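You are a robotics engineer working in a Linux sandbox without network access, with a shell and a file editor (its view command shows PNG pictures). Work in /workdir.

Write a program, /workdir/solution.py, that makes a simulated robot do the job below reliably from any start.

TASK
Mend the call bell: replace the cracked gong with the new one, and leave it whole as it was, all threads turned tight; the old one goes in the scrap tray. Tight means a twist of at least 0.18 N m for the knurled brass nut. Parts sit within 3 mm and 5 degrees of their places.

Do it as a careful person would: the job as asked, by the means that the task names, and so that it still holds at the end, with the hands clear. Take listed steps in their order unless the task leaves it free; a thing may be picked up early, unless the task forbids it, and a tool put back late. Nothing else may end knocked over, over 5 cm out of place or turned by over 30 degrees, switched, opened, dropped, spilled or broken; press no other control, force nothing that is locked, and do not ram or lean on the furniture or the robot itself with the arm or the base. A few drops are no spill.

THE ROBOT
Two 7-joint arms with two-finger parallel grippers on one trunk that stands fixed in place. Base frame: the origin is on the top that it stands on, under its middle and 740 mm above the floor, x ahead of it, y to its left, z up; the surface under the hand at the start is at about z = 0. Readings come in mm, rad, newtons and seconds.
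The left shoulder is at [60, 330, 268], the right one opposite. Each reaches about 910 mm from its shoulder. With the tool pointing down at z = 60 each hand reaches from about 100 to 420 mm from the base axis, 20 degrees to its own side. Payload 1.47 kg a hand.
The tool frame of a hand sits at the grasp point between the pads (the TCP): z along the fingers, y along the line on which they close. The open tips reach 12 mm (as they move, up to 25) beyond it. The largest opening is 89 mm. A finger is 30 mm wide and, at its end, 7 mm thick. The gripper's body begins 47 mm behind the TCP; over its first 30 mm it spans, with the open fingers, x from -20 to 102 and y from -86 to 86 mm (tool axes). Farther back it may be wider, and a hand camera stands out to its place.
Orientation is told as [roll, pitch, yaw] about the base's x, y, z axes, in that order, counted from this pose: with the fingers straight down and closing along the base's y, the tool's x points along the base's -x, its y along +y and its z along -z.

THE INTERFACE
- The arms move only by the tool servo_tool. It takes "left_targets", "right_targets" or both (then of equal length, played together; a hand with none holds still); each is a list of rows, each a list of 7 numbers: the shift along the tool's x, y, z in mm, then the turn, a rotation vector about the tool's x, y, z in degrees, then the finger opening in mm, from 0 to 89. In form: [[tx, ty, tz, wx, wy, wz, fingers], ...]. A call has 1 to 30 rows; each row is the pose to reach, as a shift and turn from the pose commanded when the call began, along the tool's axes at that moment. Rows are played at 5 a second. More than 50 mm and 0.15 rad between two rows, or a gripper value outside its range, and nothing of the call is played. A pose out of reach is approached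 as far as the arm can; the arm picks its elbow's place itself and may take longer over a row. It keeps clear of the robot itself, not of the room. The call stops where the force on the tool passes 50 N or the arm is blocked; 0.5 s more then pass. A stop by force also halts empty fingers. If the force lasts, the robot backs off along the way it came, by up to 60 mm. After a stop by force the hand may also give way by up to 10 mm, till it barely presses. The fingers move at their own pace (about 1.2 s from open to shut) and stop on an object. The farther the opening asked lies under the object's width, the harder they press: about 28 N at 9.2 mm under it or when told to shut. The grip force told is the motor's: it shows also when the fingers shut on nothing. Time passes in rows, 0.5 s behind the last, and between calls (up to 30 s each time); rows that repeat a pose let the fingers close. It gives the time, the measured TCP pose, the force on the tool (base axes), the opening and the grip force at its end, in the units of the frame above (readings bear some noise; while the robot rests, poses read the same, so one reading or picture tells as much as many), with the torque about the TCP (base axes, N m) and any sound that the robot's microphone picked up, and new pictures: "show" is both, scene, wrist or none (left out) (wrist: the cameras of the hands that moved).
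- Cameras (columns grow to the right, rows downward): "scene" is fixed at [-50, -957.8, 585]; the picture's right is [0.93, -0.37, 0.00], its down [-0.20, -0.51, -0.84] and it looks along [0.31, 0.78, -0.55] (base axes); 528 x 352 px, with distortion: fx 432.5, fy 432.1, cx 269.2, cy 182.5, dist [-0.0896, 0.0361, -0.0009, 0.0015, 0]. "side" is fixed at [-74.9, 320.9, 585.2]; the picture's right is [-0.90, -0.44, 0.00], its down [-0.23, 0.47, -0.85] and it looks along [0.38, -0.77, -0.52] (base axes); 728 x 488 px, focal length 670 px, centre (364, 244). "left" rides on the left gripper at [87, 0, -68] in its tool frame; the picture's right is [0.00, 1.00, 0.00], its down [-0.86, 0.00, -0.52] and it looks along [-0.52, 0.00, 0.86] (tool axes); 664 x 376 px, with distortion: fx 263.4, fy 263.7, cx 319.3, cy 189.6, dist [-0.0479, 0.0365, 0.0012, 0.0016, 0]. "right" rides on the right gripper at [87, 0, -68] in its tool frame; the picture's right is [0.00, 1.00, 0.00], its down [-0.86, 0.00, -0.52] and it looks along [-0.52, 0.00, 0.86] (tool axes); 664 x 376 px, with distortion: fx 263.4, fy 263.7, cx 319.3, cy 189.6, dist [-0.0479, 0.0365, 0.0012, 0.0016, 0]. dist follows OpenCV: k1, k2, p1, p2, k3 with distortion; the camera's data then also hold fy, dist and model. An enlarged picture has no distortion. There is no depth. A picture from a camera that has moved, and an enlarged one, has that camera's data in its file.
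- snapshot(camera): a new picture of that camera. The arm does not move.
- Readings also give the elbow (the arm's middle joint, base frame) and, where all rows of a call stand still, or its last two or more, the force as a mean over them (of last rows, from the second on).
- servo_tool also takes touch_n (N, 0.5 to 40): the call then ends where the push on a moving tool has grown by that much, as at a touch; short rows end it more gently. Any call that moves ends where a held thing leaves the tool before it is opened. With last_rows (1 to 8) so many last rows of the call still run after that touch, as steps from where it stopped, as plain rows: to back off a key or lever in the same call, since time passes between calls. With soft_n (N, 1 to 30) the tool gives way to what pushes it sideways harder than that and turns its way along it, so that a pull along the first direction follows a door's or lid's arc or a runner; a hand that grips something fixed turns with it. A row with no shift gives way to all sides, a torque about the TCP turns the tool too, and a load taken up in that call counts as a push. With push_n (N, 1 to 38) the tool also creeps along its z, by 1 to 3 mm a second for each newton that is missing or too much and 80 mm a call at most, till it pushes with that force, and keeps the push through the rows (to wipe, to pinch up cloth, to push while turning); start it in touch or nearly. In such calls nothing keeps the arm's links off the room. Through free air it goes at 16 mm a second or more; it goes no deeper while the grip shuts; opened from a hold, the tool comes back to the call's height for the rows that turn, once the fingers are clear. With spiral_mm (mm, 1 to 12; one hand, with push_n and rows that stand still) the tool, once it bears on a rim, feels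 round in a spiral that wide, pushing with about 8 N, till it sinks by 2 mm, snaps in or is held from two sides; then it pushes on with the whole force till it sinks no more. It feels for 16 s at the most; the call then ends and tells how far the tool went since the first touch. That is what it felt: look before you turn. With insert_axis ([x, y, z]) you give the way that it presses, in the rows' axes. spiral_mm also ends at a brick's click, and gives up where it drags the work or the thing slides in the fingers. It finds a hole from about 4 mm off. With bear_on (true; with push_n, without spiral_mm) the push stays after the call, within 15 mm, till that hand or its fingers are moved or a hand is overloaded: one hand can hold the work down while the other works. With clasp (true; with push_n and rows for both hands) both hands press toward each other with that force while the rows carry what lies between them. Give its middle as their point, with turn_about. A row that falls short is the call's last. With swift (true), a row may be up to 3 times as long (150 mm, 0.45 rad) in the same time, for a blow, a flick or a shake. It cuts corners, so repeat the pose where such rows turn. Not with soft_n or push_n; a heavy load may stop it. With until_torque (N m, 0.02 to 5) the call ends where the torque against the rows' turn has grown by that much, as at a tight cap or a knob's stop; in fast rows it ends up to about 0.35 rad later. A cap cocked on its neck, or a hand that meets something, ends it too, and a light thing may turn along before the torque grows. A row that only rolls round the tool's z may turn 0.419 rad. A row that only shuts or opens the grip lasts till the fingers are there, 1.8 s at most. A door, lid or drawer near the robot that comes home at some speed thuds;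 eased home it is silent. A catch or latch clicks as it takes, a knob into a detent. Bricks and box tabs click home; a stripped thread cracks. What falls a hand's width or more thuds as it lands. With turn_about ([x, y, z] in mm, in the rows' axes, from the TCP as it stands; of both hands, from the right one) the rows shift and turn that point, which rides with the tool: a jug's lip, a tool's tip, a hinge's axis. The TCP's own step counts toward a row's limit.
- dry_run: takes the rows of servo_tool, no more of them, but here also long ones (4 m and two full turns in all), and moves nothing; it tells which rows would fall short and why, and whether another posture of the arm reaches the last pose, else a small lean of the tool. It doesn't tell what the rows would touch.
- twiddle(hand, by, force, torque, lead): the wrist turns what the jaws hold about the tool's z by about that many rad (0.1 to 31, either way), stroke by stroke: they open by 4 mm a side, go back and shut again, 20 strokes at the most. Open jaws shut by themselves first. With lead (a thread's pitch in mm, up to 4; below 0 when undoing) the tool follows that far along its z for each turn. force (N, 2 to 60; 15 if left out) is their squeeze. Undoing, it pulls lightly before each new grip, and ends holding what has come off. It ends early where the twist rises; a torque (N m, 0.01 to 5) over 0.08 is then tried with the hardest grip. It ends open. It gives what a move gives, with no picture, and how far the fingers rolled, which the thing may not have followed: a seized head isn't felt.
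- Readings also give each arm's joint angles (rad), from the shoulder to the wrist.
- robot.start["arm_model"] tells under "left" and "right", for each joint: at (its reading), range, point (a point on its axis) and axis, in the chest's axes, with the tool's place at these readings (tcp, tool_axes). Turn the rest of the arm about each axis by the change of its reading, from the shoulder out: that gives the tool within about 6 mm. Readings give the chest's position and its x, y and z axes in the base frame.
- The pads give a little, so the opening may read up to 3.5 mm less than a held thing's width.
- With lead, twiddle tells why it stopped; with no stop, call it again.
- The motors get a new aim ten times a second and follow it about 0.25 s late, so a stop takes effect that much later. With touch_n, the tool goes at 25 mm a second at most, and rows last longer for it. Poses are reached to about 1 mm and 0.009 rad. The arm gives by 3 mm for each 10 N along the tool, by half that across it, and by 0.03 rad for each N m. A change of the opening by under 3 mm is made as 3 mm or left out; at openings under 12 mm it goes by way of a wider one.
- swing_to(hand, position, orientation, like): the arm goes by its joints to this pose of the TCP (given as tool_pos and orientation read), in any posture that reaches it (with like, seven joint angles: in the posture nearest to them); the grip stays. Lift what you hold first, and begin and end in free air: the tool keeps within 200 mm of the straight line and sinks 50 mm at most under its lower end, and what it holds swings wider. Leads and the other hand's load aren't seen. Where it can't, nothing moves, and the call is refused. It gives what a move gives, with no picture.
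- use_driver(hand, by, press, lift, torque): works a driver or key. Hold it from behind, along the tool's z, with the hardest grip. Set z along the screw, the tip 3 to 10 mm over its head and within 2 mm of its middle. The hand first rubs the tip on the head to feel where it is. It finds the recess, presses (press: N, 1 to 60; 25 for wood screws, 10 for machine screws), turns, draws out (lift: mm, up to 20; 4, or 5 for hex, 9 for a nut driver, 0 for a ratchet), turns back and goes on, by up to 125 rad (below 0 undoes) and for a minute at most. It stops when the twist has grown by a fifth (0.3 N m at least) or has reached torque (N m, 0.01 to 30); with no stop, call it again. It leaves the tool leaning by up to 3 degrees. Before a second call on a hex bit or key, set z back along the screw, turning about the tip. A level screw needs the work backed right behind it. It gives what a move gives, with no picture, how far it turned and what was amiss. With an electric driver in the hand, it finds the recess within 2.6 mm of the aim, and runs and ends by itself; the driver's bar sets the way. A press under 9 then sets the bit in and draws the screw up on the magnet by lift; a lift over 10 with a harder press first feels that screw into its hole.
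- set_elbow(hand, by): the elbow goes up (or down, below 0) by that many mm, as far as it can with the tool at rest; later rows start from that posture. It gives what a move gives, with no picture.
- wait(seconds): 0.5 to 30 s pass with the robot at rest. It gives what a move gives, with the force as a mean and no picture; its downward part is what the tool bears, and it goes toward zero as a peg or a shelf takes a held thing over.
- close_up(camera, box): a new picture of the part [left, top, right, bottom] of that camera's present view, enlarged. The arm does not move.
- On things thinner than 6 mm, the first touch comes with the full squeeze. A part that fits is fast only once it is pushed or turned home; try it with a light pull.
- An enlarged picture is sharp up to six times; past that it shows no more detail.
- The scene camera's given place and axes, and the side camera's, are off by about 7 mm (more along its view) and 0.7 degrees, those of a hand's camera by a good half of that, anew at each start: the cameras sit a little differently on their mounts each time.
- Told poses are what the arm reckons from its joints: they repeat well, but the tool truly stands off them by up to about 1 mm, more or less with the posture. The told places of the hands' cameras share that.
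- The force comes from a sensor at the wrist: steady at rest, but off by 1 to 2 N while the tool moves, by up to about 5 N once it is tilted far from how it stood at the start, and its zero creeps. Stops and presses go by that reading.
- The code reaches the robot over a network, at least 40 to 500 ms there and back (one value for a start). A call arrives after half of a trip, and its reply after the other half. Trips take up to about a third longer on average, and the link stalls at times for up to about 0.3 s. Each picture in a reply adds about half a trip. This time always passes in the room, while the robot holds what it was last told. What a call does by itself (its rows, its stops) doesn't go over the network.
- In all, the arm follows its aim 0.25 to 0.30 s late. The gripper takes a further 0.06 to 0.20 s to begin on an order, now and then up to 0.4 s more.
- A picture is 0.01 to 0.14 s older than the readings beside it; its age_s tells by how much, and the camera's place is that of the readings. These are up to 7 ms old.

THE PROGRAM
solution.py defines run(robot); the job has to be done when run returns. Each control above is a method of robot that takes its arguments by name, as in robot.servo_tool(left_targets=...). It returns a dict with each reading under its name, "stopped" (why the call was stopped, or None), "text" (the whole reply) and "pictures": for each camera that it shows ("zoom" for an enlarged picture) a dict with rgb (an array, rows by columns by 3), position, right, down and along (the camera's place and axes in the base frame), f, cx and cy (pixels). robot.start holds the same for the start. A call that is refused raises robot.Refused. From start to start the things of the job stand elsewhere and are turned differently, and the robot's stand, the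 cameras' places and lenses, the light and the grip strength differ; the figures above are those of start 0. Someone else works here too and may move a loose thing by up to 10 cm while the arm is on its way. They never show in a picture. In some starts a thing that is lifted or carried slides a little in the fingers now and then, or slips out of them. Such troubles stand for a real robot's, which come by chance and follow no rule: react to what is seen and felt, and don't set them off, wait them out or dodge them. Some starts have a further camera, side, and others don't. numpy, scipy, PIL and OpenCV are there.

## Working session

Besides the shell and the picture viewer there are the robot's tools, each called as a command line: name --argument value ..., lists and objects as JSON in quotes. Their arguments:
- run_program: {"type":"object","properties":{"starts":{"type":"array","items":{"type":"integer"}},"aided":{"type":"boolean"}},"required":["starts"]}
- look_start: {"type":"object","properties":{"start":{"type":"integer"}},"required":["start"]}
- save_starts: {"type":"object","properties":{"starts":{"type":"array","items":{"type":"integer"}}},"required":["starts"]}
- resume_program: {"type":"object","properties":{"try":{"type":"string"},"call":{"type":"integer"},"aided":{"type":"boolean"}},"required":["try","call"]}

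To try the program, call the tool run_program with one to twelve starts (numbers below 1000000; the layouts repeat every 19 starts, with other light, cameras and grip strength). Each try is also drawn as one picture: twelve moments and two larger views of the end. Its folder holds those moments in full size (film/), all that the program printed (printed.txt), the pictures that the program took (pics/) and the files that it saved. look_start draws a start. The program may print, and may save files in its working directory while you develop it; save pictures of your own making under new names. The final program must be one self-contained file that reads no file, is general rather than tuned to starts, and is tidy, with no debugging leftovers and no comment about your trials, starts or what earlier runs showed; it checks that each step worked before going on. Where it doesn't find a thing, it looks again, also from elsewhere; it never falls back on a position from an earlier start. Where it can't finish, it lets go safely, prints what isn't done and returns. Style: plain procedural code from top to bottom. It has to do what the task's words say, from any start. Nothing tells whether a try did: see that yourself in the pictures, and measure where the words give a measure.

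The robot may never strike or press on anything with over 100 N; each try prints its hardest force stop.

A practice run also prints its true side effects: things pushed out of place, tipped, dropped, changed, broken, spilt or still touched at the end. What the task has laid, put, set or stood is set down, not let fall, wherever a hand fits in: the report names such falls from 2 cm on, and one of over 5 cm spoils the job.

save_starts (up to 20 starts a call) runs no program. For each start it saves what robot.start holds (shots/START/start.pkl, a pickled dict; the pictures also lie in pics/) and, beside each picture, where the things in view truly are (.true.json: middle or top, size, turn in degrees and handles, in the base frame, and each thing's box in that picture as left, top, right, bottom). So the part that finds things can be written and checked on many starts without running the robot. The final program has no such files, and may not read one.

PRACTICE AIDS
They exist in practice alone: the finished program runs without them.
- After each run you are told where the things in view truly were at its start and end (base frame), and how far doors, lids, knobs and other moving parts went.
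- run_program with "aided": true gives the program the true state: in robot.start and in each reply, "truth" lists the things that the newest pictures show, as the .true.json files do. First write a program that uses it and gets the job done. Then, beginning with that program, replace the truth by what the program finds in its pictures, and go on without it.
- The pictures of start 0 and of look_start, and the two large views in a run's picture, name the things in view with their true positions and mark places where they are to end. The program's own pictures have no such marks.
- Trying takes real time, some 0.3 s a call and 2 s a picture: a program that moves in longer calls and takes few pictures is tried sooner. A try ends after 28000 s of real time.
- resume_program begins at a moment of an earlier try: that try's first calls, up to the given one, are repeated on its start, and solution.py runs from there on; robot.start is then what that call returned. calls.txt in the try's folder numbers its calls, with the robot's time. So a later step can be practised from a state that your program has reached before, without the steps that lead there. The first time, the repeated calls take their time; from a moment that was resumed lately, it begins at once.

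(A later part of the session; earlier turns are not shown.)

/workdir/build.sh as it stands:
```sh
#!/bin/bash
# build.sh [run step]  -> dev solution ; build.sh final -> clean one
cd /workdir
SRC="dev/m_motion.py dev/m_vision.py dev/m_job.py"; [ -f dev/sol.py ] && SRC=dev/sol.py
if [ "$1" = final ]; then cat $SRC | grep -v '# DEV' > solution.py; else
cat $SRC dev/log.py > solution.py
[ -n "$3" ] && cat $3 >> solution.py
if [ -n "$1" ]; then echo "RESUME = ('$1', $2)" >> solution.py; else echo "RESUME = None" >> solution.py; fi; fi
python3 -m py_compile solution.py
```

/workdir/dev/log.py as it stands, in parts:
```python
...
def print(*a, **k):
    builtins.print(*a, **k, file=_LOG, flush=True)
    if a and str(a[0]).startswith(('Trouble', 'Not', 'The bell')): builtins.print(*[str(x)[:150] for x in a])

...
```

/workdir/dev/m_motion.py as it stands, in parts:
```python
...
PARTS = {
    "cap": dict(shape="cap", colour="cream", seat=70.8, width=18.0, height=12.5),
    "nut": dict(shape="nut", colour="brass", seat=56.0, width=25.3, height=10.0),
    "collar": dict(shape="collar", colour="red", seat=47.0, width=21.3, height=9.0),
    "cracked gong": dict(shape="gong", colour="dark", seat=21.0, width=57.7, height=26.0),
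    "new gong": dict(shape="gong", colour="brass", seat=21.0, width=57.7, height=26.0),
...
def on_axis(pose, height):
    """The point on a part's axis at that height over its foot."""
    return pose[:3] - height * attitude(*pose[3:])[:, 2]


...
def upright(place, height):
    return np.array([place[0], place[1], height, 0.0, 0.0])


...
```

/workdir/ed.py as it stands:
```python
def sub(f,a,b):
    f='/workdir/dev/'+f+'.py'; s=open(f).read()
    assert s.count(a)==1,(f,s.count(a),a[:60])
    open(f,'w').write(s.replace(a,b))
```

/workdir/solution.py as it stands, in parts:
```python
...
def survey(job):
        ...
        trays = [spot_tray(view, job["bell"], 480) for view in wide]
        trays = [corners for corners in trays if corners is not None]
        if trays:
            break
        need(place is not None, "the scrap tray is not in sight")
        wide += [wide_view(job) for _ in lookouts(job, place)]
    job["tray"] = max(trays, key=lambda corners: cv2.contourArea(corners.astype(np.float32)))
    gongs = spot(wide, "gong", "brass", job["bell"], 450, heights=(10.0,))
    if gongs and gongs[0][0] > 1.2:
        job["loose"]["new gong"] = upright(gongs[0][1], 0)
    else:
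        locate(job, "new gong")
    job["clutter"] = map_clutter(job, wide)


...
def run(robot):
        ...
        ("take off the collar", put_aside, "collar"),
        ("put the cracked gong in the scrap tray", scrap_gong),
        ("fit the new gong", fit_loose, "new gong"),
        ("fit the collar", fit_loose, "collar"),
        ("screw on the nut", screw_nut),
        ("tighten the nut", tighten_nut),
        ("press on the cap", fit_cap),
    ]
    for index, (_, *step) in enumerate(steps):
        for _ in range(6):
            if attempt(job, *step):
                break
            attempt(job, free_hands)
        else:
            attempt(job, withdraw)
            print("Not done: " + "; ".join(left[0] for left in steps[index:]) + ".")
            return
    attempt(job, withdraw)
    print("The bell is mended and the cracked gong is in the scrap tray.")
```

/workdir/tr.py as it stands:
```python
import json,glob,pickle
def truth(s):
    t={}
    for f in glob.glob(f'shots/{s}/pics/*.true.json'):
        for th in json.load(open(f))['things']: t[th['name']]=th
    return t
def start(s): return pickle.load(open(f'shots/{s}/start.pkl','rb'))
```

```bash
cd /workdir && cat mont.py dev/v.py | head -80; P=runs/056_start229/pics; python3 mont.py /tmp/m229.png 3 $P/011_right.png $P/015_right.png $P/019_right.png $P/041_zoom.png $P/044_zoom.png $P/047_zoom.png
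```

```text
import sys,cv2,numpy as np
out=sys.argv[1]; n=int(sys.argv[2]); fs=sys.argv[3:]
ims=[cv2.imread(f) for f in fs]
W=max(i.shape[1] for i in ims);H=max(i.shape[0] for i in ims)
R=(len(ims)+n-1)//n
M=np.zeros((R*H,n*W,3),np.uint8)
for k,i in enumerate(ims):
    i=i.copy();cv2.putText(i,fs[k].split('/')[-1],(4,14),0,0.45,(0,255,255),1)
    M[k//n*H:k//n*H+i.shape[0],k%n*W:k%n*W+i.shape[1]]=i
if M.shape[1]>1600: M=cv2.resize(M,None,fx=1600/M.shape[1],fy=1600/M.shape[1],interpolation=cv2.INTER_AREA)
cv2.imwrite(out,M)
import sys; sys.path.insert(0,'.')
from dev.pio import *
from tr import truth,start
exec(open('dev/m_motion.py').read()); exec(open('dev/m_vision.py').read())
np.set_printoptions(precision=2,suppress=True,linewidth=200)
def img(v,g=0.7): return np.ascontiguousarray((255*(np.clip(np.exp(v['tone'])-12,0,255)/255)**g).astype(np.uint8)[:,:,::-1])
def dots(im,U,col):
    for u in U: cv2.circle(im,(int(round(u[0])),int(round(u[1]))),1,col,-1)
def grid(ims,n,out='pics/m.png',W=1600):
    h=max(i.shape[0] for i in ims);w=max(i.shape[1] for i in ims);R=(len(ims)+n-1)//n
    M=np.zeros((R*h,n*w,3),np.uint8)
    for k,i in enumerate(ims): M[k//n*h:k//n*h+i.shape[0],k%n*w:k%n*w+i.shape[1]]=i
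    if M.shape[1]>W: M=cv2.resize(M,None,fx=W/M.shape[1],fy=W/M.shape[1],interpolation=cv2.INTER_AREA)
    cv2.imwrite(out,M)
def snum(d): return int(d.rstrip('/').split('start')[-1])
```

View /tmp/m229.png

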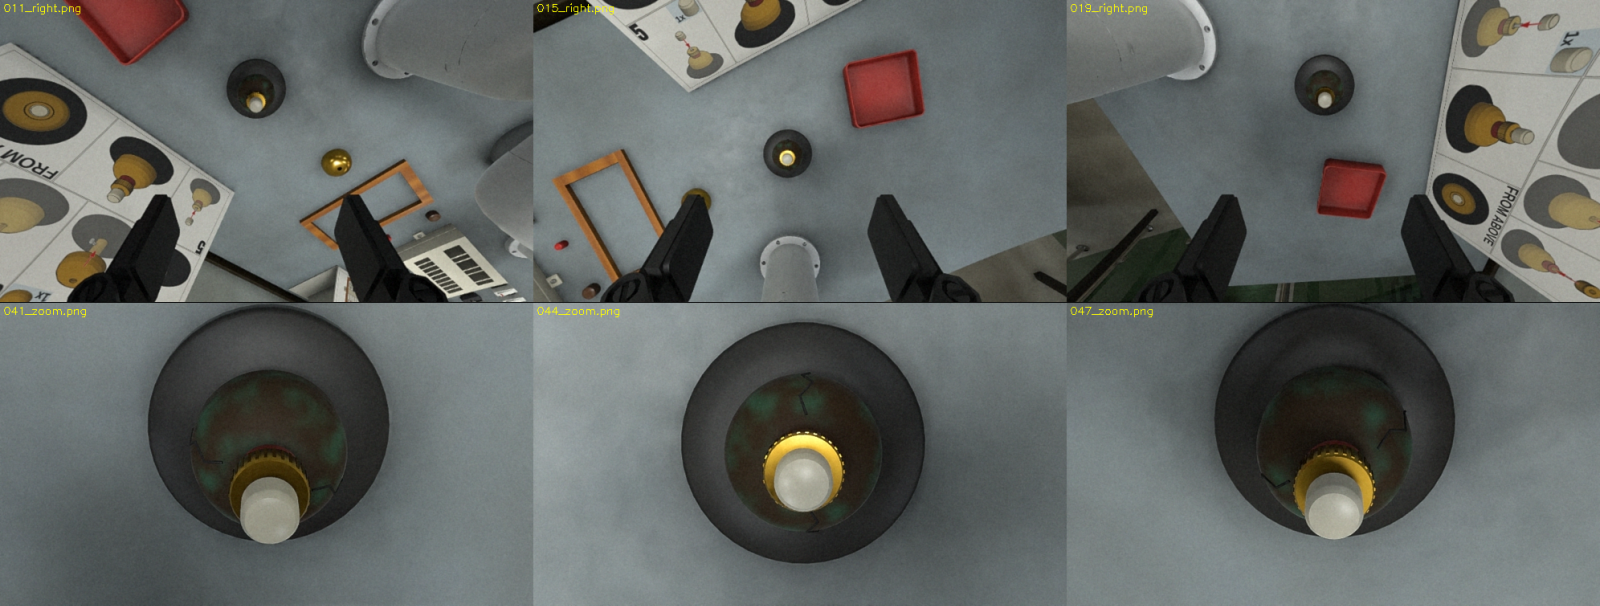

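```bash
cd /workdir && cat > /tmp/e.py <<'EOF'
from ed import sub
sub('m_job', '''def locate(job, name):
''', '''def occupied(job, point):
    """Whether a part is already known to have its middle at that point."""
    lies = {**job["loose"], **{name: upright(job["bell"], z) for name, z in job["post"].items()}}
    return any(np.linalg.norm(point - on_axis(lie, PARTS[name]["height"] / 2)) < 6.5
               for name, lie in lies.items())


def locate(job, name):
''')
sub('m_job', '''            if any(np.linalg.norm(point - other[:3]) < 14 for other in refuted):
''', '''            if occupied(job, point) or any(np.linalg.norm(point - other[:3]) < 14 for other in refuted):
''')
sub('m_job', '''            if pose is None:
                refuted.append(point)
''', '''            if pose is None or occupied(job, on_axis(pose, part["height"] / 2)):
                refuted.append(point)
''')
sub('m_job', '''(RuntimeError, ValueError, job["robot"].Refused)''', '''(RuntimeError, ValueError, LookupError, job["robot"].Refused)''')
EOF
PYTHONPATH=. python3 /tmp/e.py && ./build.sh; cat dev/m_motion.py
```

```text
"""Mend the call bell: exchange its cracked gong for the new one.

The arm on the bell's side (the worker) handles the parts. The other arm (the holder) presses
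the base on the table while the cap is pulled and while the nut is loosened or tightened.

Lengths are in mm and angles in degrees. A pose is (x, y, z, azimuth, tilt): the azimuth is the
side on which the hand's camera stands, counted on as the wrist winds, and the tilt swings the
fingers from straight down toward that side. A part's pose is that of the middle of its
underside (its foot), with the azimuth and tilt of a hand that would stand square over it.
"""
import heapq

import cv2
import numpy as np
from scipy import ndimage
from scipy.optimize import least_squares
from scipy.spatial import cKDTree
from scipy.spatial.transform import Rotation

# Outlines of the round parts, as (radius, height over the foot).
SHAPES = {
    "base": [(47.8, 6.0), (47.8, 9.0)],
    "gong": [(28.8, 0.0), (28.8, 8.4), (28.4, 12.0), (27.3, 15.5), (25.6, 18.7), (23.2, 21.5),
             (20.4, 23.6), (17.2, 25.1), (12.0, 26.0)],
    "collar": [(10.7, 0.0), (10.7, 9.0)],
    "nut": [(12.7, 0.0), (12.7, 10.0)],
    "cap": [(9.05, 0.0), (9.05, 10.3), (7.5, 12.5)],
    "gong bore": [(4.2, 26.0)],
    "collar bore": [(4.2, 9.0)],
    "nut bore": [(4.2, 10.0)],
    "cap bore": [(2.1, 0.0)],
    "post": [(38.0, 11.0), (26.0, 16.0), (14.0, 19.0), (7.0, 28.0), (7.0, 36.0), (7.0, 44.0),
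             (4.0, 52.0), (4.0, 59.0), (4.0, 66.0), (2.0, 73.0), (2.0, 79.0)],
}
# seat: height of the foot in the whole bell; width: what the fingers read when they hold it.
PARTS = {
    "cap": dict(shape="cap", colour="cream", seat=70.8, width=18.0, height=12.5),
    "nut": dict(shape="nut", colour="brass", seat=56.0, width=25.3, height=10.0),
    "collar": dict(shape="collar", colour="red", seat=47.0, width=21.3, height=9.0),
    "cracked gong": dict(shape="gong", colour="dark", seat=21.0, width=57.7, height=26.0),
    "new gong": dict(shape="gong", colour="brass", seat=21.0, width=57.7, height=26.0),
}
FACES_ALIKE = ("collar", "nut")
EITHER_WAY_UP = ("collar", "cracked gong")
PLUNGER_TOP = 79.0
THREAD_START = 63.3
THREAD_PITCH = 1.25
TRAY_FLOOR, TRAY_RIM = 4.0, 30.0
FINGER_PLAY = 16.0
TRAVEL_Z = 130.0
CARRY_Z = 66.0
ROLL_LIMIT = 150
HOLD_TILT, HOLD_OPENING = 67.0, 66.0
TWIST_AIM, TWIST_FIRM, TWIST_LEAST = 0.275, 0.235, 0.185

UP = np.array([0.0, 0.0, 1.0])


# ---------------------------------------------------------------- geometry and readings

def need(condition, trouble):
    if not condition:
        raise RuntimeError(trouble)


def wrap(degrees):
    return (degrees + 180.0) % 360.0 - 180.0


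def heading(degrees):
    return np.array([np.cos(np.radians(degrees)), np.sin(np.radians(degrees))])


def bearing(vector):
    return np.degrees(np.arctan2(vector[1], vector[0]))


def apart(a, b):
    """Distance between two places, seen from above."""
    return np.hypot(a[0] - b[0], a[1] - b[1])


def raised(pose, height):
    return np.array([pose[0], pose[1], max(pose[2], height), pose[3], pose[4]])


def attitude(azimuth, tilt):
    """The tool's axes, as columns."""
    out = np.append(heading(azimuth), 0.0)
    cos, sin = heading(tilt)
    x, z = out * cos + UP * sin, out * sin - UP * cos
    return np.column_stack([x, np.cross(z, x), z])


def solid(shape, pose, spacing=8.0):
    """Points on the rings of a round part."""
    ring = heading(np.arange(0, 360, spacing)).T
    points = np.vstack([np.column_stack([radius * ring, np.full(len(ring), -height)])
                        for radius, height in SHAPES[shape]])
    return pose[:3] + points @ attitude(*pose[3:]).T


def on_axis(pose, height):
    """The point on a part's axis at that height over its foot."""
    return pose[:3] - height * attitude(*pose[3:])[:, 2]


def turned_over(name, pose):
    return np.array([*on_axis(pose, PARTS[name]["height"]), pose[3] + 180, 180 - pose[4]])


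def upright(place, height):
    return np.array([place[0], place[1], height, 0.0, 0.0])


def tip_length(opening):
    """How far the finger tips reach beyond the TCP."""
    return np.interp(opening, [0, 18, 24, 40, 56, 62, 75, 89],
                     [24.8, 25.7, 25.7, 24.9, 22.5, 21.0, 17.8, 12.8])


def outward(hand):
    return 1 if hand == "left" else -1


def shoulder(job, hand):
    return np.array(job["arms"][hand]["point"][0][:2], float)


def arm_bearing(job, hand, place):
    return bearing(place[:2] - shoulder(job, hand))


def reading(job, hand, name):
    return np.array(job["now"][f"{hand}_{name}"], float)


def tool_axes(job, hand):
    turn = Rotation.from_euler("xyz", reading(job, hand, "orientation"))
    return turn.as_matrix() @ np.diag([-1.0, 1.0, -1.0])


def pose_of(job, hand):
    place, axes = reading(job, hand, "tool_pos"), tool_axes(job, hand)
    joints = np.degrees(reading(job, hand, "joint angles"))
    wound = arm_bearing(job, hand, place) + (joints[4] + joints[6]) * outward(hand)
    azimuth = wound + wrap(bearing([-axes[1, 1], axes[0, 1]]) - wound)
    return np.array([*place, azimuth, bearing([-axes[2, 2], axes[2, 0]])])


# ---------------------------------------------------------------- moving the arms

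def call(job, control, **arguments):
    """Use a control, keep its readings and notice when the held part is gone."""
    reply = getattr(job["robot"], control)(**arguments)
    job["now"].update(reply)
    job["snapped"] |= "snap" in reply["text"]
    held = job["held"]
    if held and (f"({job['worker']} hand): the held thing left" in (reply["stopped"] or "")
                 or reading(job, job["worker"], "gripper_width") < 3):
        job["held"] = None
        job["last seen"][held["name"]] = upright(pose_of(job, job["worker"]), 0)
        need(False, f"the {held['name']} slipped out of the fingers")
    return reply


def route(job, hand, poses, step=40.0, turn=7.0):
    """Closely spaced poses that lead through the given ones, in arcs round the shoulder."""
    centre = shoulder(job, hand)
    knots = [np.array([apart(pose, centre), arm_bearing(job, hand, pose), *pose[2:]])
             for pose in [pose_of(job, hand), *poses]]
    way = []
    for a, b in zip(knots, knots[1:]):
        d = b - a
        length = np.linalg.norm([d[0], np.radians(d[1]) * max(a[0], b[0]), d[2]])
        count = int(max(length / step, np.hypot(d[3], d[4]) / turn)) + 1
        way += [np.array([*(centre + radius * heading(angle)), *rest])
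                for radius, angle, *rest in np.linspace(a, b, count + 1)[1:]]
    return way


def rows_for(job, hand, way):
    place, axes = reading(job, hand, "tool_pos"), tool_axes(job, hand)
    rows, turn = [], np.zeros(3)
    for pose in way:
        short = Rotation.from_matrix(axes.T @ attitude(*pose[3:])).as_rotvec(degrees=True)
        past_half = np.linalg.norm(short - turn) > 180
        turn = short * (1 - 360 / np.linalg.norm(short)) if past_half else short
        rows.append([float(v) for v in (*((pose[:3] - place) @ axes), *turn, job["opening"][hand])])
    return {hand + "_targets": rows}


def in_reach(job, hand, poses):
    way = route(job, hand, poses, step=150.0, turn=30.0)
    return "every row is in reach" in job["robot"].dry_run(**rows_for(job, hand, way))["text"]


def move(job, hand, poses, opening=None, step=40.0, pause=0, **options):
    """Go through the poses; return why the move was stopped, if it was."""
    if opening is not None:
        job["opening"][hand] = opening
    way = route(job, hand, poses, step)
    way += way[-1:] * pause
    for first in range(0, len(way), 30):
        reply = call(job, "servo_tool", **rows_for(job, hand, way[first:first + 30]), **options)
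        if reply["stopped"]:
            return reply["stopped"]
    return None


def go(job, hand, poses, opening=None, **options):
    """A move that has to arrive."""
    need(not move(job, hand, poses, opening, **options), f"the {hand} hand met something")
    need(np.linalg.norm(reading(job, hand, "tool_pos") - poses[-1][:3]) < 6,
         f"the {hand} hand fell short of its aim")


def settle(job, hand, pose):
    for _ in range(3):
        place = reading(job, hand, "tool_pos")
        if apart(place, pose) < 0.6 and abs(place[2] - pose[2]) < 1:
            return
        go(job, hand, [pose], step=5, pause=1, touch_n=6)


def nudge(job, hand, shift=(0, 0, 0), roll=0.0, rows=1, pause=2, **options):
    """Shift (base axes) and roll the commanded pose; return why that was stopped, if it was."""
    last = np.array([*(shift @ tool_axes(job, hand)), 0, 0, roll])
    shares = [(row + 1) / rows for row in range(rows)] + [1.0] * pause
    targets = [[*(share * last).tolist(), float(job["opening"][hand])] for share in shares]
    return call(job, "servo_tool", **{hand + "_targets": targets}, **options)["stopped"]


def feel_to(job, hand, height, step, force):
    """Go straight up or down to that height; return whether a touch ended the move."""
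    rise = height - reading(job, hand, "tool_pos")[2]
    rows = min(int(abs(rise) / step) + 1, 29)
    return bool(nudge(job, hand, rise * UP, rows=rows, pause=1, touch_n=force))


def set_fingers(job, hand, opening):
    job["opening"][hand] = min(float(opening), 89.0)
    nudge(job, hand, pause=1)
    return float(reading(job, hand, "gripper_width"))


def tool_at(job, hand, joints):
    """The TCP and the tool's axes at these joint angles."""
    model = job["arms"][hand]
    turn, shift = np.eye(3), np.array(job["now"]["chest position"], float)
    for at, point, axis, angle in zip(model["at"], model["point"], model["axis"], joints):
        link = Rotation.from_rotvec(np.multiply(axis, angle - at)).as_matrix()
        shift = shift + turn @ (point - link @ point)
        turn = turn @ link
    return shift + turn @ model["tcp"], turn @ np.transpose(model["tool_axes"])


def posture_for(job, hand, pose, like):
    """Joint angles near the given ones that reach the pose."""
    axes = attitude(*pose[3:])

    def misfit(joints):
        place, found = tool_at(job, hand, joints)
        twist = Rotation.from_matrix(axes.T @ found).as_rotvec()
        return np.concatenate([place - pose[:3], 300 * twist,
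                               (joints - like) * [0.3, 0.3, 3, 0.3, 1, 0.3, 1]])

    low, high = np.transpose(job["arms"][hand]["range"])
    return least_squares(misfit, like, bounds=(low + 0.05, high - 0.05)).x


def swing(job, hand, joints):
    place, axes = tool_at(job, hand, joints)
    angles = Rotation.from_matrix(axes @ np.diag([-1.0, 1.0, -1.0])).as_euler("xyz")
    reply = call(job, "swing_to", hand=hand, position=place.tolist(), orientation=angles.tolist(),
                 like=[float(angle) for angle in joints])
    need(not reply["stopped"], f"the {hand} arm met something")


def rest_pose(job, hand, angle):
    return np.array([*(shoulder(job, hand) + 235 * heading(angle)), 340, angle, 0])


def wrist_of(pose):
    return pose[:3] - 250 * attitude(*pose[3:])[:, 2]


def make_room(job, pose):
    """Turn the resting holder outward till the worker can get to that pose."""
    hand, places = job["holder"], (pose, wrist_of(pose))
    if job["way back"] or all(apart(pose_of(job, hand), place) > 215 for place in places):
        return
    angle = arm_bearing(job, hand, pose_of(job, hand))
    while any(apart(rest_pose(job, hand, angle), place) < 220 for place in places):
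        angle += 5 * outward(hand)
    go(job, hand, [rest_pose(job, hand, angle)])


def high_way(job, pose):
    return [raised(pose_of(job, job["worker"]), TRAVEL_Z), raised(pose, TRAVEL_Z), np.array(pose)]


def travel(job, pose, opening=None):
    """Take the worker to a pose, over all that is on the table; a part is carried low."""
    hand = job["worker"]
    make_room(job, pose)
    here, way = pose_of(job, hand), high_way(job, pose)
    if job["held"] and max(abs(here[4]), abs(pose[4])) < 18:
        berth = PARTS[job["held"]["name"]]["width"] / 2 + 25
        way = [raised(point, max(PLUNGER_TOP + 38 - max(apart(point, job["bell"]) - berth, 0), CARRY_Z))
               for point in [here, *route(job, hand, [pose], step=25.0, turn=6.5)]] + way[-1:]
    go(job, hand, way, opening, pause=2)
```

run_program --starts '[229,305]' --aided true

```text
start 229: the program ran to its end; ended at 832 s after 321 calls; force stops 0; side effects: none; picture: runs/057_start229/film.png
truly, at the start (base frame, mm): gong middle [264.0, -218.0, 13.0], turned -156.0 degrees; red collar middle [270.0, -430.0, 51.0], turned -90.0 degrees; knurled brass nut middle [270.0, -430.0, 61.0], turned -90.0 degrees; cream plunger cap middle [270.0, -430.0, 77.0], turned -90.0 degrees; cracked gong middle [270.0, -430.0, 34.0], turned -90.0 degrees; scrap top [298.0, -643.0, 4.0], turned -105.0 degrees; brown cover frame middle [300.0, -55.0, 5.0], turned -3.0 degrees; green fuse carrier middle [390.0, 100.0, 11.0], turned -91.0 degrees; red lens middle [310.0, 75.0, 6.0], turned -90.0 degrees; scrap tray middle [298.0, -643.0, 15.0], turned -105.0 degrees; brown fan knob middle [195.0, 75.0, 7.0], turned -92.0 degrees
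truly, at the end (base frame, mm): gong middle [268.0, -432.0, 34.0], turned -163.0 degrees; red collar middle [268.0, -431.0, 51.0], turned -106.0 degrees; knurled brass nut middle [268.0, -431.0, 61.0], turned 32.0 degrees; cream plunger cap middle [268.0, -431.0, 77.0], turned -91.0 degrees; cracked gong middle [300.0, -644.0, 17.0], turned -39.0 degrees; scrap top [298.0, -643.0, 4.0], turned -105.0 degrees; black bell base middle [268.0, -431.0, 40.0], turned -93.0 degrees; brown fan knob middle [195.0, 75.0, 7.0], turned -92.0 degrees; red lens middle [310.0, 75.0, 6.0], turned -90.0 degrees; green fuse carrier middle [390.0, 100.0, 11.0], turned -91.0 degrees; call bell leaflet middle [560.0, -521.0, 133.0], turned -90.0 degrees; scrap tray middle [298.0, -643.0, 15.0], turned -105.0 degrees; brown cover frame middle [300.0, -55.0, 5.0], turned -3.0 degrees
The bell is mended and the cracked gong is in the scrap tray.

start 305: the program ran to its end; ended at 955 s after 337 calls; force stops 0; side effects: none; picture: runs/057_start305/film.png
truly, at the start (base frame, mm): gong middle [264.0, -218.0, 13.0], turned -156.0 degrees; red collar middle [270.0, -430.0, 51.0], turned -90.0 degrees; knurled brass nut middle [270.0, -430.0, 61.0], turned -90.0 degrees; cream plunger cap middle [270.0, -430.0, 77.0], turned -90.0 degrees; cracked gong middle [270.0, -430.0, 34.0], turned -90.0 degrees; scrap top [298.0, -643.0, 4.0], turned -105.0 degrees; green fuse carrier middle [390.0, 100.0, 11.0], turned -91.0 degrees; brown cover frame middle [300.0, -55.0, 5.0], turned -3.0 degrees; scrap tray middle [298.0, -643.0, 15.0], turned -105.0 degrees; switch board leaflet middle [569.0, 300.0, 133.0], turned -90.0 degrees
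truly, at the end (base frame, mm): gong middle [268.0, -433.0, 34.0], turned -171.0 degrees; red collar middle [268.0, -432.0, 51.0], turned -115.0 degrees; knurled brass nut middle [268.0, -432.0, 61.0], turned 22.0 degrees; cream plunger cap middle [268.0, -432.0, 77.0], turned -91.0 degrees; cracked gong middle [299.0, -643.0, 17.0], turned -40.0 degrees; scrap top [298.0, -643.0, 4.0], turned -105.0 degrees; black bell base middle [268.0, -432.0, 40.0], turned -102.0 degrees; brown fan knob middle [195.0, 75.0, 7.0], turned -92.0 degrees; red lens middle [310.0, 75.0, 6.0], turned -90.0 degrees; green fuse carrier middle [390.0, 100.0, 11.0], turned -91.0 degrees; call bell leaflet middle [560.0, -521.0, 133.0], turned -90.0 degrees; scrap tray middle [298.0, -643.0, 15.0], turned -105.0 degrees; brown cover frame middle [300.0, -55.0, 5.0], turned -3.0 degrees; switch board leaflet middle [569.0, 300.0, 133.0], turned -90.0 degrees
The bell is mended and the cracked gong is in the scrap tray.
```

```bash
cd /workdir && for s in 229 305; do grep -E "PATCHES|LIE|SURVEY|Trouble|TWIST" runs/057_start$s/log.txt | cut -c1-260; echo; done
```

```text
SURVEY [-0.16 -0.83 -3.04 -0.4   0.03 -0.08] [ 269.65 -429.73] {'new gong': array([ 266.05350713, -220.93122039,    0.        ,    0.        ,
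TWIST 0.12
TWIST 0.02
TWIST 0.26
TWIST 0.27

SURVEY [ 1.31  0.42  6.12  0.01 -0.26  0.47] [ 269.97 -429.34] {'new gong': array([ 266.37184096, -220.54175479,    0.        ,    0.        ,
TWIST 0.13
TWIST 0.04
TWIST 0.23
TWIST 0.26
TWIST 0.28
```

View /workdir/runs/057_start229/film.png

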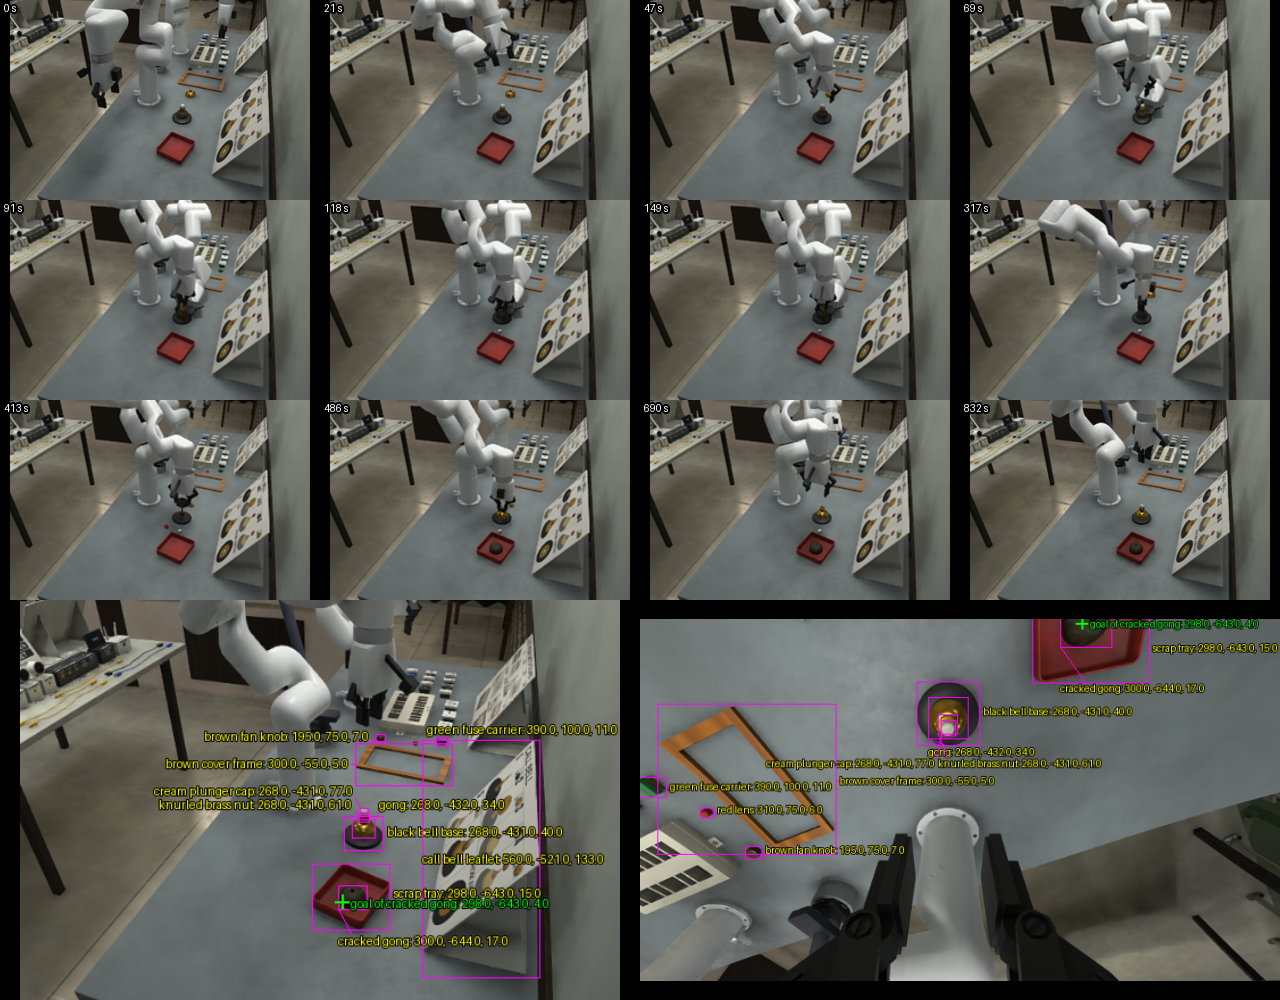

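```bash
cd /workdir && grep -A1 SURVEY runs/057_start*/log.txt | grep -v SURVEY | cut -c1-200; ./build.sh && python3 - <<'EOF'
s=open('solution.py').read()
assert s.count('gongs[0][0] > 1.2')==1
s=s.replace('gongs[0][0] > 1.2','gongs[0][0] > 9')
assert s.count('in enumerate(steps):')==1
s=s.replace('in enumerate(steps):','in enumerate(steps[:2]):')
s=s.replace('print("The bell is mended and the cracked gong is in the scrap tray.")','print("survey only:", job["loose"], job["post"])')
open('solution.py','w').write(s)
EOF
```

```text
runs/057_start229/log.txt-          0.        ])} [np.float64(1.2), np.float64(0.34), np.float64(0.24)] [ 297.46636963 -644.06512451]
--
runs/057_start305/log.txt-          0.        ])} [np.float64(1.7), np.float64(0.32), np.float64(0.29)] [ 297.70941162 -643.88848877]
```

run_program --starts '[229,211,218,231]' --aided true

```text
start 229: the program ran to its end; ended at 98 s after 37 calls; force stops 0; side effects: none; picture: runs/058_start229/film.png
truly, at the start (base frame, mm): gong middle [264.0, -218.0, 13.0], turned -156.0 degrees; red collar middle [270.0, -430.0, 51.0], turned -90.0 degrees; knurled brass nut middle [270.0, -430.0, 61.0], turned -90.0 degrees; cream plunger cap middle [270.0, -430.0, 77.0], turned -90.0 degrees; cracked gong middle [270.0, -430.0, 34.0], turned -90.0 degrees; scrap top [298.0, -643.0, 4.0], turned -105.0 degrees; brown cover frame middle [300.0, -55.0, 5.0], turned -3.0 degrees; green fuse carrier middle [390.0, 100.0, 11.0], turned -91.0 degrees; red lens middle [310.0, 75.0, 6.0], turned -90.0 degrees; scrap tray middle [298.0, -643.0, 15.0], turned -105.0 degrees; brown fan knob middle [195.0, 75.0, 7.0], turned -92.0 degrees
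truly, at the end (base frame, mm): gong middle [264.0, -218.0, 13.0], turned -156.0 degrees; red collar middle [270.0, -430.0, 51.0], turned -90.0 degrees; knurled brass nut middle [270.0, -430.0, 61.0], turned -90.0 degrees; cream plunger cap middle [270.0, -430.0, 77.0], turned -90.0 degrees; cracked gong middle [270.0, -430.0, 34.0], turned -90.0 degrees; scrap top [298.0, -643.0, 4.0], turned -105.0 degrees; black bell base middle [270.0, -430.0, 40.0], turned -90.0 degrees; brown fan knob middle [195.0, 75.0, 7.0], turned -92.0 degrees; red lens middle [310.0, 75.0, 6.0], turned -90.0 degrees; green fuse carrier middle [390.0, 100.0, 11.0], turned -91.0 degrees; call bell leaflet middle [560.0, -521.0, 133.0], turned -90.0 degrees; scrap tray middle [298.0, -643.0, 15.0], turned -105.0 degrees; brown cover frame middle [300.0, -55.0, 5.0], turned -3.0 degrees

start 211: the program ran to its end; ended at 97 s after 37 calls; force stops 0; side effects: none; picture: runs/058_start211/film.png
truly, at the start (base frame, mm): gong middle [173.0, -156.0, 13.0], turned -145.0 degrees; red collar middle [320.0, -280.0, 51.0], turned -90.0 degrees; knurled brass nut middle [320.0, -280.0, 61.0], turned -90.0 degrees; cream plunger cap middle [320.0, -280.0, 77.0], turned -90.0 degrees; cracked gong middle [320.0, -280.0, 34.0], turned -90.0 degrees; scrap top [314.0, -439.0, 4.0], turned -91.0 degrees; brown cover frame middle [350.0, 95.0, 5.0], turned -3.0 degrees; call bell leaflet middle [549.0, -290.0, 133.0], turned -92.0 degrees; scrap tray middle [314.0, -439.0, 15.0], turned -91.0 degrees; black bell base middle [320.0, -280.0, 40.0], turned -90.0 degrees; red lens middle [360.0, 225.0, 6.0], turned -90.0 degrees; green fuse carrier middle [440.0, 250.0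, 11.0], turned -91.0 degrees
truly, at the end (base frame, mm): gong middle [173.0, -156.0, 13.0], turned -145.0 degrees; red collar middle [320.0, -280.0, 51.0], turned -90.0 degrees; knurled brass nut middle [320.0, -280.0, 61.0], turned -90.0 degrees; cream plunger cap middle [320.0, -280.0, 77.0], turned -90.0 degrees; cracked gong middle [320.0, -280.0, 34.0], turned -90.0 degrees; scrap top [314.0, -439.0, 4.0], turned -91.0 degrees; black bell base middle [320.0, -280.0, 40.0], turned -90.0 degrees; brown fan knob middle [245.0, 225.0, 7.0], turned -92.0 degrees; call bell leaflet middle [549.0, -290.0, 133.0], turned -92.0 degrees; brown cover frame middle [350.0, 95.0, 5.0], turned -3.0 degrees; scrap tray middle [314.0, -439.0, 15.0], turned -91.0 degrees; red lens middle [360.0, 225.0, 6.0], turned -90.0 degrees; green fuse carrier middle [440.0, 250.0, 11.0], turned -91.0 degrees

start 218: the program ran to its end; ended at 109 s after 37 calls; force stops 0; side effects: none; picture: runs/058_start218/film.png
truly, at the start (base frame, mm): gong middle [191.0, -35.0, 13.0], turned 101.0 degrees; red collar middle [270.0, -230.0, 51.0], turned -90.0 degrees; knurled brass nut middle [270.0, -230.0, 61.0], turned -90.0 degrees; cream plunger cap middle [270.0, -230.0, 77.0], turned -90.0 degrees; cracked gong middle [270.0, -230.0, 34.0], turned -90.0 degrees; scrap top [277.0, -385.0, 4.0], turned -101.0 degrees; brown cover frame middle [300.0, 145.0, 5.0], turned -3.0 degrees; call bell leaflet middle [498.0, -294.0, 133.0], turned -88.0 degrees; scrap tray middle [277.0, -385.0, 15.0], turned -101.0 degrees; black bell base middle [270.0, -230.0, 40.0], turned -90.0 degrees; red lens middle [310.0, 275.0, 6.0], turned -90.0 degrees; green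 fuse carrier middle [390.0, 300.0, 11.0], turned -91.0 degrees
truly, at the end (base frame, mm): gong middle [191.0, -35.0, 13.0], turned 101.0 degrees; red collar middle [270.0, -230.0, 51.0], turned -90.0 degrees; knurled brass nut middle [270.0, -230.0, 61.0], turned -90.0 degrees; cream plunger cap middle [270.0, -230.0, 77.0], turned -90.0 degrees; cracked gong middle [270.0, -230.0, 34.0], turned -90.0 degrees; scrap top [277.0, -385.0, 4.0], turned -101.0 degrees; black bell base middle [270.0, -230.0, 40.0], turned -90.0 degrees; call bell leaflet middle [498.0, -294.0, 133.0], turned -88.0 degrees; brown cover frame middle [300.0, 145.0, 5.0], turned -3.0 degrees; brown fan knob middle [195.0, 275.0, 7.0], turned -92.0 degrees; red lens middle [310.0, 275.0, 6.0], turned -90.0 degrees; scrap tray middle [277.0, -385.0, 15.0], turned -101.0 degrees; green fuse carrier middle [390.0, 300.0, 11.0], turned -91.0 degrees

start 231: the program ran to its end; ended at 100 s after 37 calls; force stops 0; side effects: none; picture: runs/058_start231/film.png
truly, at the start (base frame, mm): gong middle [293.0, -249.0, 13.0], turned -54.0 degrees; knurled brass nut middle [320.0, -380.0, 61.0], turned -90.0 degrees; cream plunger cap middle [320.0, -380.0, 77.0], turned -90.0 degrees; cracked gong middle [320.0, -380.0, 34.0], turned -90.0 degrees; scrap top [270.0, -589.0, 4.0], turned -112.0 degrees; call bell leaflet middle [590.0, -393.0, 133.0], turned -83.0 degrees; brown cover frame middle [350.0, -5.0, 5.0], turned -3.0 degrees; black bell base middle [320.0, -380.0, 40.0], turned -90.0 degrees; green fuse carrier middle [440.0, 150.0, 11.0], turned -91.0 degrees; red lens middle [360.0, 125.0, 6.0], turned -90.0 degrees; scrap tray middle [270.0, -589.0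, 15.0], turned -112.0 degrees; brown fan knob middle [245.0, 125.0, 7.0], turned -92.0 degrees; switch board leaflet middle [619.0, 350.0, 133.0], turned -90.0 degrees
truly, at the end (base frame, mm): gong middle [293.0, -249.0, 13.0], turned -54.0 degrees; knurled brass nut middle [320.0, -380.0, 61.0], turned -90.0 degrees; cream plunger cap middle [320.0, -380.0, 77.0], turned -90.0 degrees; cracked gong middle [320.0, -380.0, 34.0], turned -90.0 degrees; scrap top [270.0, -589.0, 4.0], turned -112.0 degrees; black bell base middle [320.0, -380.0, 40.0], turned -90.0 degrees; brown fan knob middle [245.0, 125.0, 7.0], turned -92.0 degrees; red lens middle [360.0, 125.0, 6.0], turned -90.0 degrees; green fuse carrier middle [440.0, 150.0, 11.0], turned -91.0 degrees; call bell leaflet middle [590.0, -393.0, 133.0], turned -83.0 degrees; scrap tray middle [270.0, -589.0, 15.0], turned -112.0 degrees; brown cover frame middle [350.0, -5.0, 5.0], turned -3.0 degrees
```

```bash
cd /workdir && for s in 229 211 218 231; do grep -E "PATCHES|LIE|Trouble|survey only" runs/058_start$s/log.txt | sed 's/np.float64//g' | cut -c1-240; echo; done; ./build.sh final && cp solution.py bak/final_059.py && wc -l solution.py && grep -n "DEV\|dev_" solution.py
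```

```text
PATCHES [((1.31), [265.0, -219.0, 7.0]), ((0.68), [271.0, -428.0, 17.0]), ((0.67), [535.0, -507.0, 7.0]), ((0.37), [520.0, -672.0, 7.0]), ((0.33), [279.0, -417.0, 7.0])]
LIE new gong 1.04 [ 263.5 -217.4    0.6    0.     0. ] [[0.74, -0.46], [0.97, -0.26], [0.81, -0.23]]
survey only: {'new gong': array([ 263.53948396, -217.40348398,    0.        ,    0.        ,

PATCHES [((1.76), [175.0, -159.0, 7.0]), ((0.8), [520.0, -260.0, 7.0]), ((0.71), [217.0, -181.0, 87.0]), ((0.59), [322.0, -278.0, 17.0]), ((0.53), [502.0, -436.0, 7.0])]
LIE new gong 1.05 [ 172.8 -155.5   -0.5    0.     0. ] [[0.79, -0.36], [1.0, -0.18], [0.83, -0.17]]
survey only: {'new gong': array([ 172.81584652, -155.48952077,    0.        ,    0.        ,

PATCHES [((1.84), [193.0, -37.0, 7.0]), ((0.79), [467.0, -278.0, 7.0]), ((0.58), [272.0, -225.0, 17.0]), ((0.5), [460.0, -451.0, 7.0]), ((0.37), [751.0, -494.0, 7.0])]
LIE new gong 1.1 [ 1.911e+02 -3.450e+01  1.000e-01  0.000e+00  0.000e+00] [[0.89, -0.22], [0.88, -0.17], [0.88, -0.33]]
survey only: {'new gong': array([191.05168047, -34.50202432,   0.        ,   0.        ,

PATCHES [((1.9), [293.0, -252.0, 7.0]), ((1.27), [293.0, -278.0, 57.0]), ((0.81), [563.0, -374.0, 7.0]), ((0.62), [563.0, -540.0, 7.0]), ((0.6), [321.0, -379.0, 17.0])]
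LIE new gong 1.06 [ 292.7 -249.2    0.5    0.     0. ] [[0.82, -0.41], [0.96, -0.28], [0.85, -0.16]]
survey only: {'new gong': array([ 292.66218196, -249.19882945,    0.        ,    0.        ,

1450 solution.py
```

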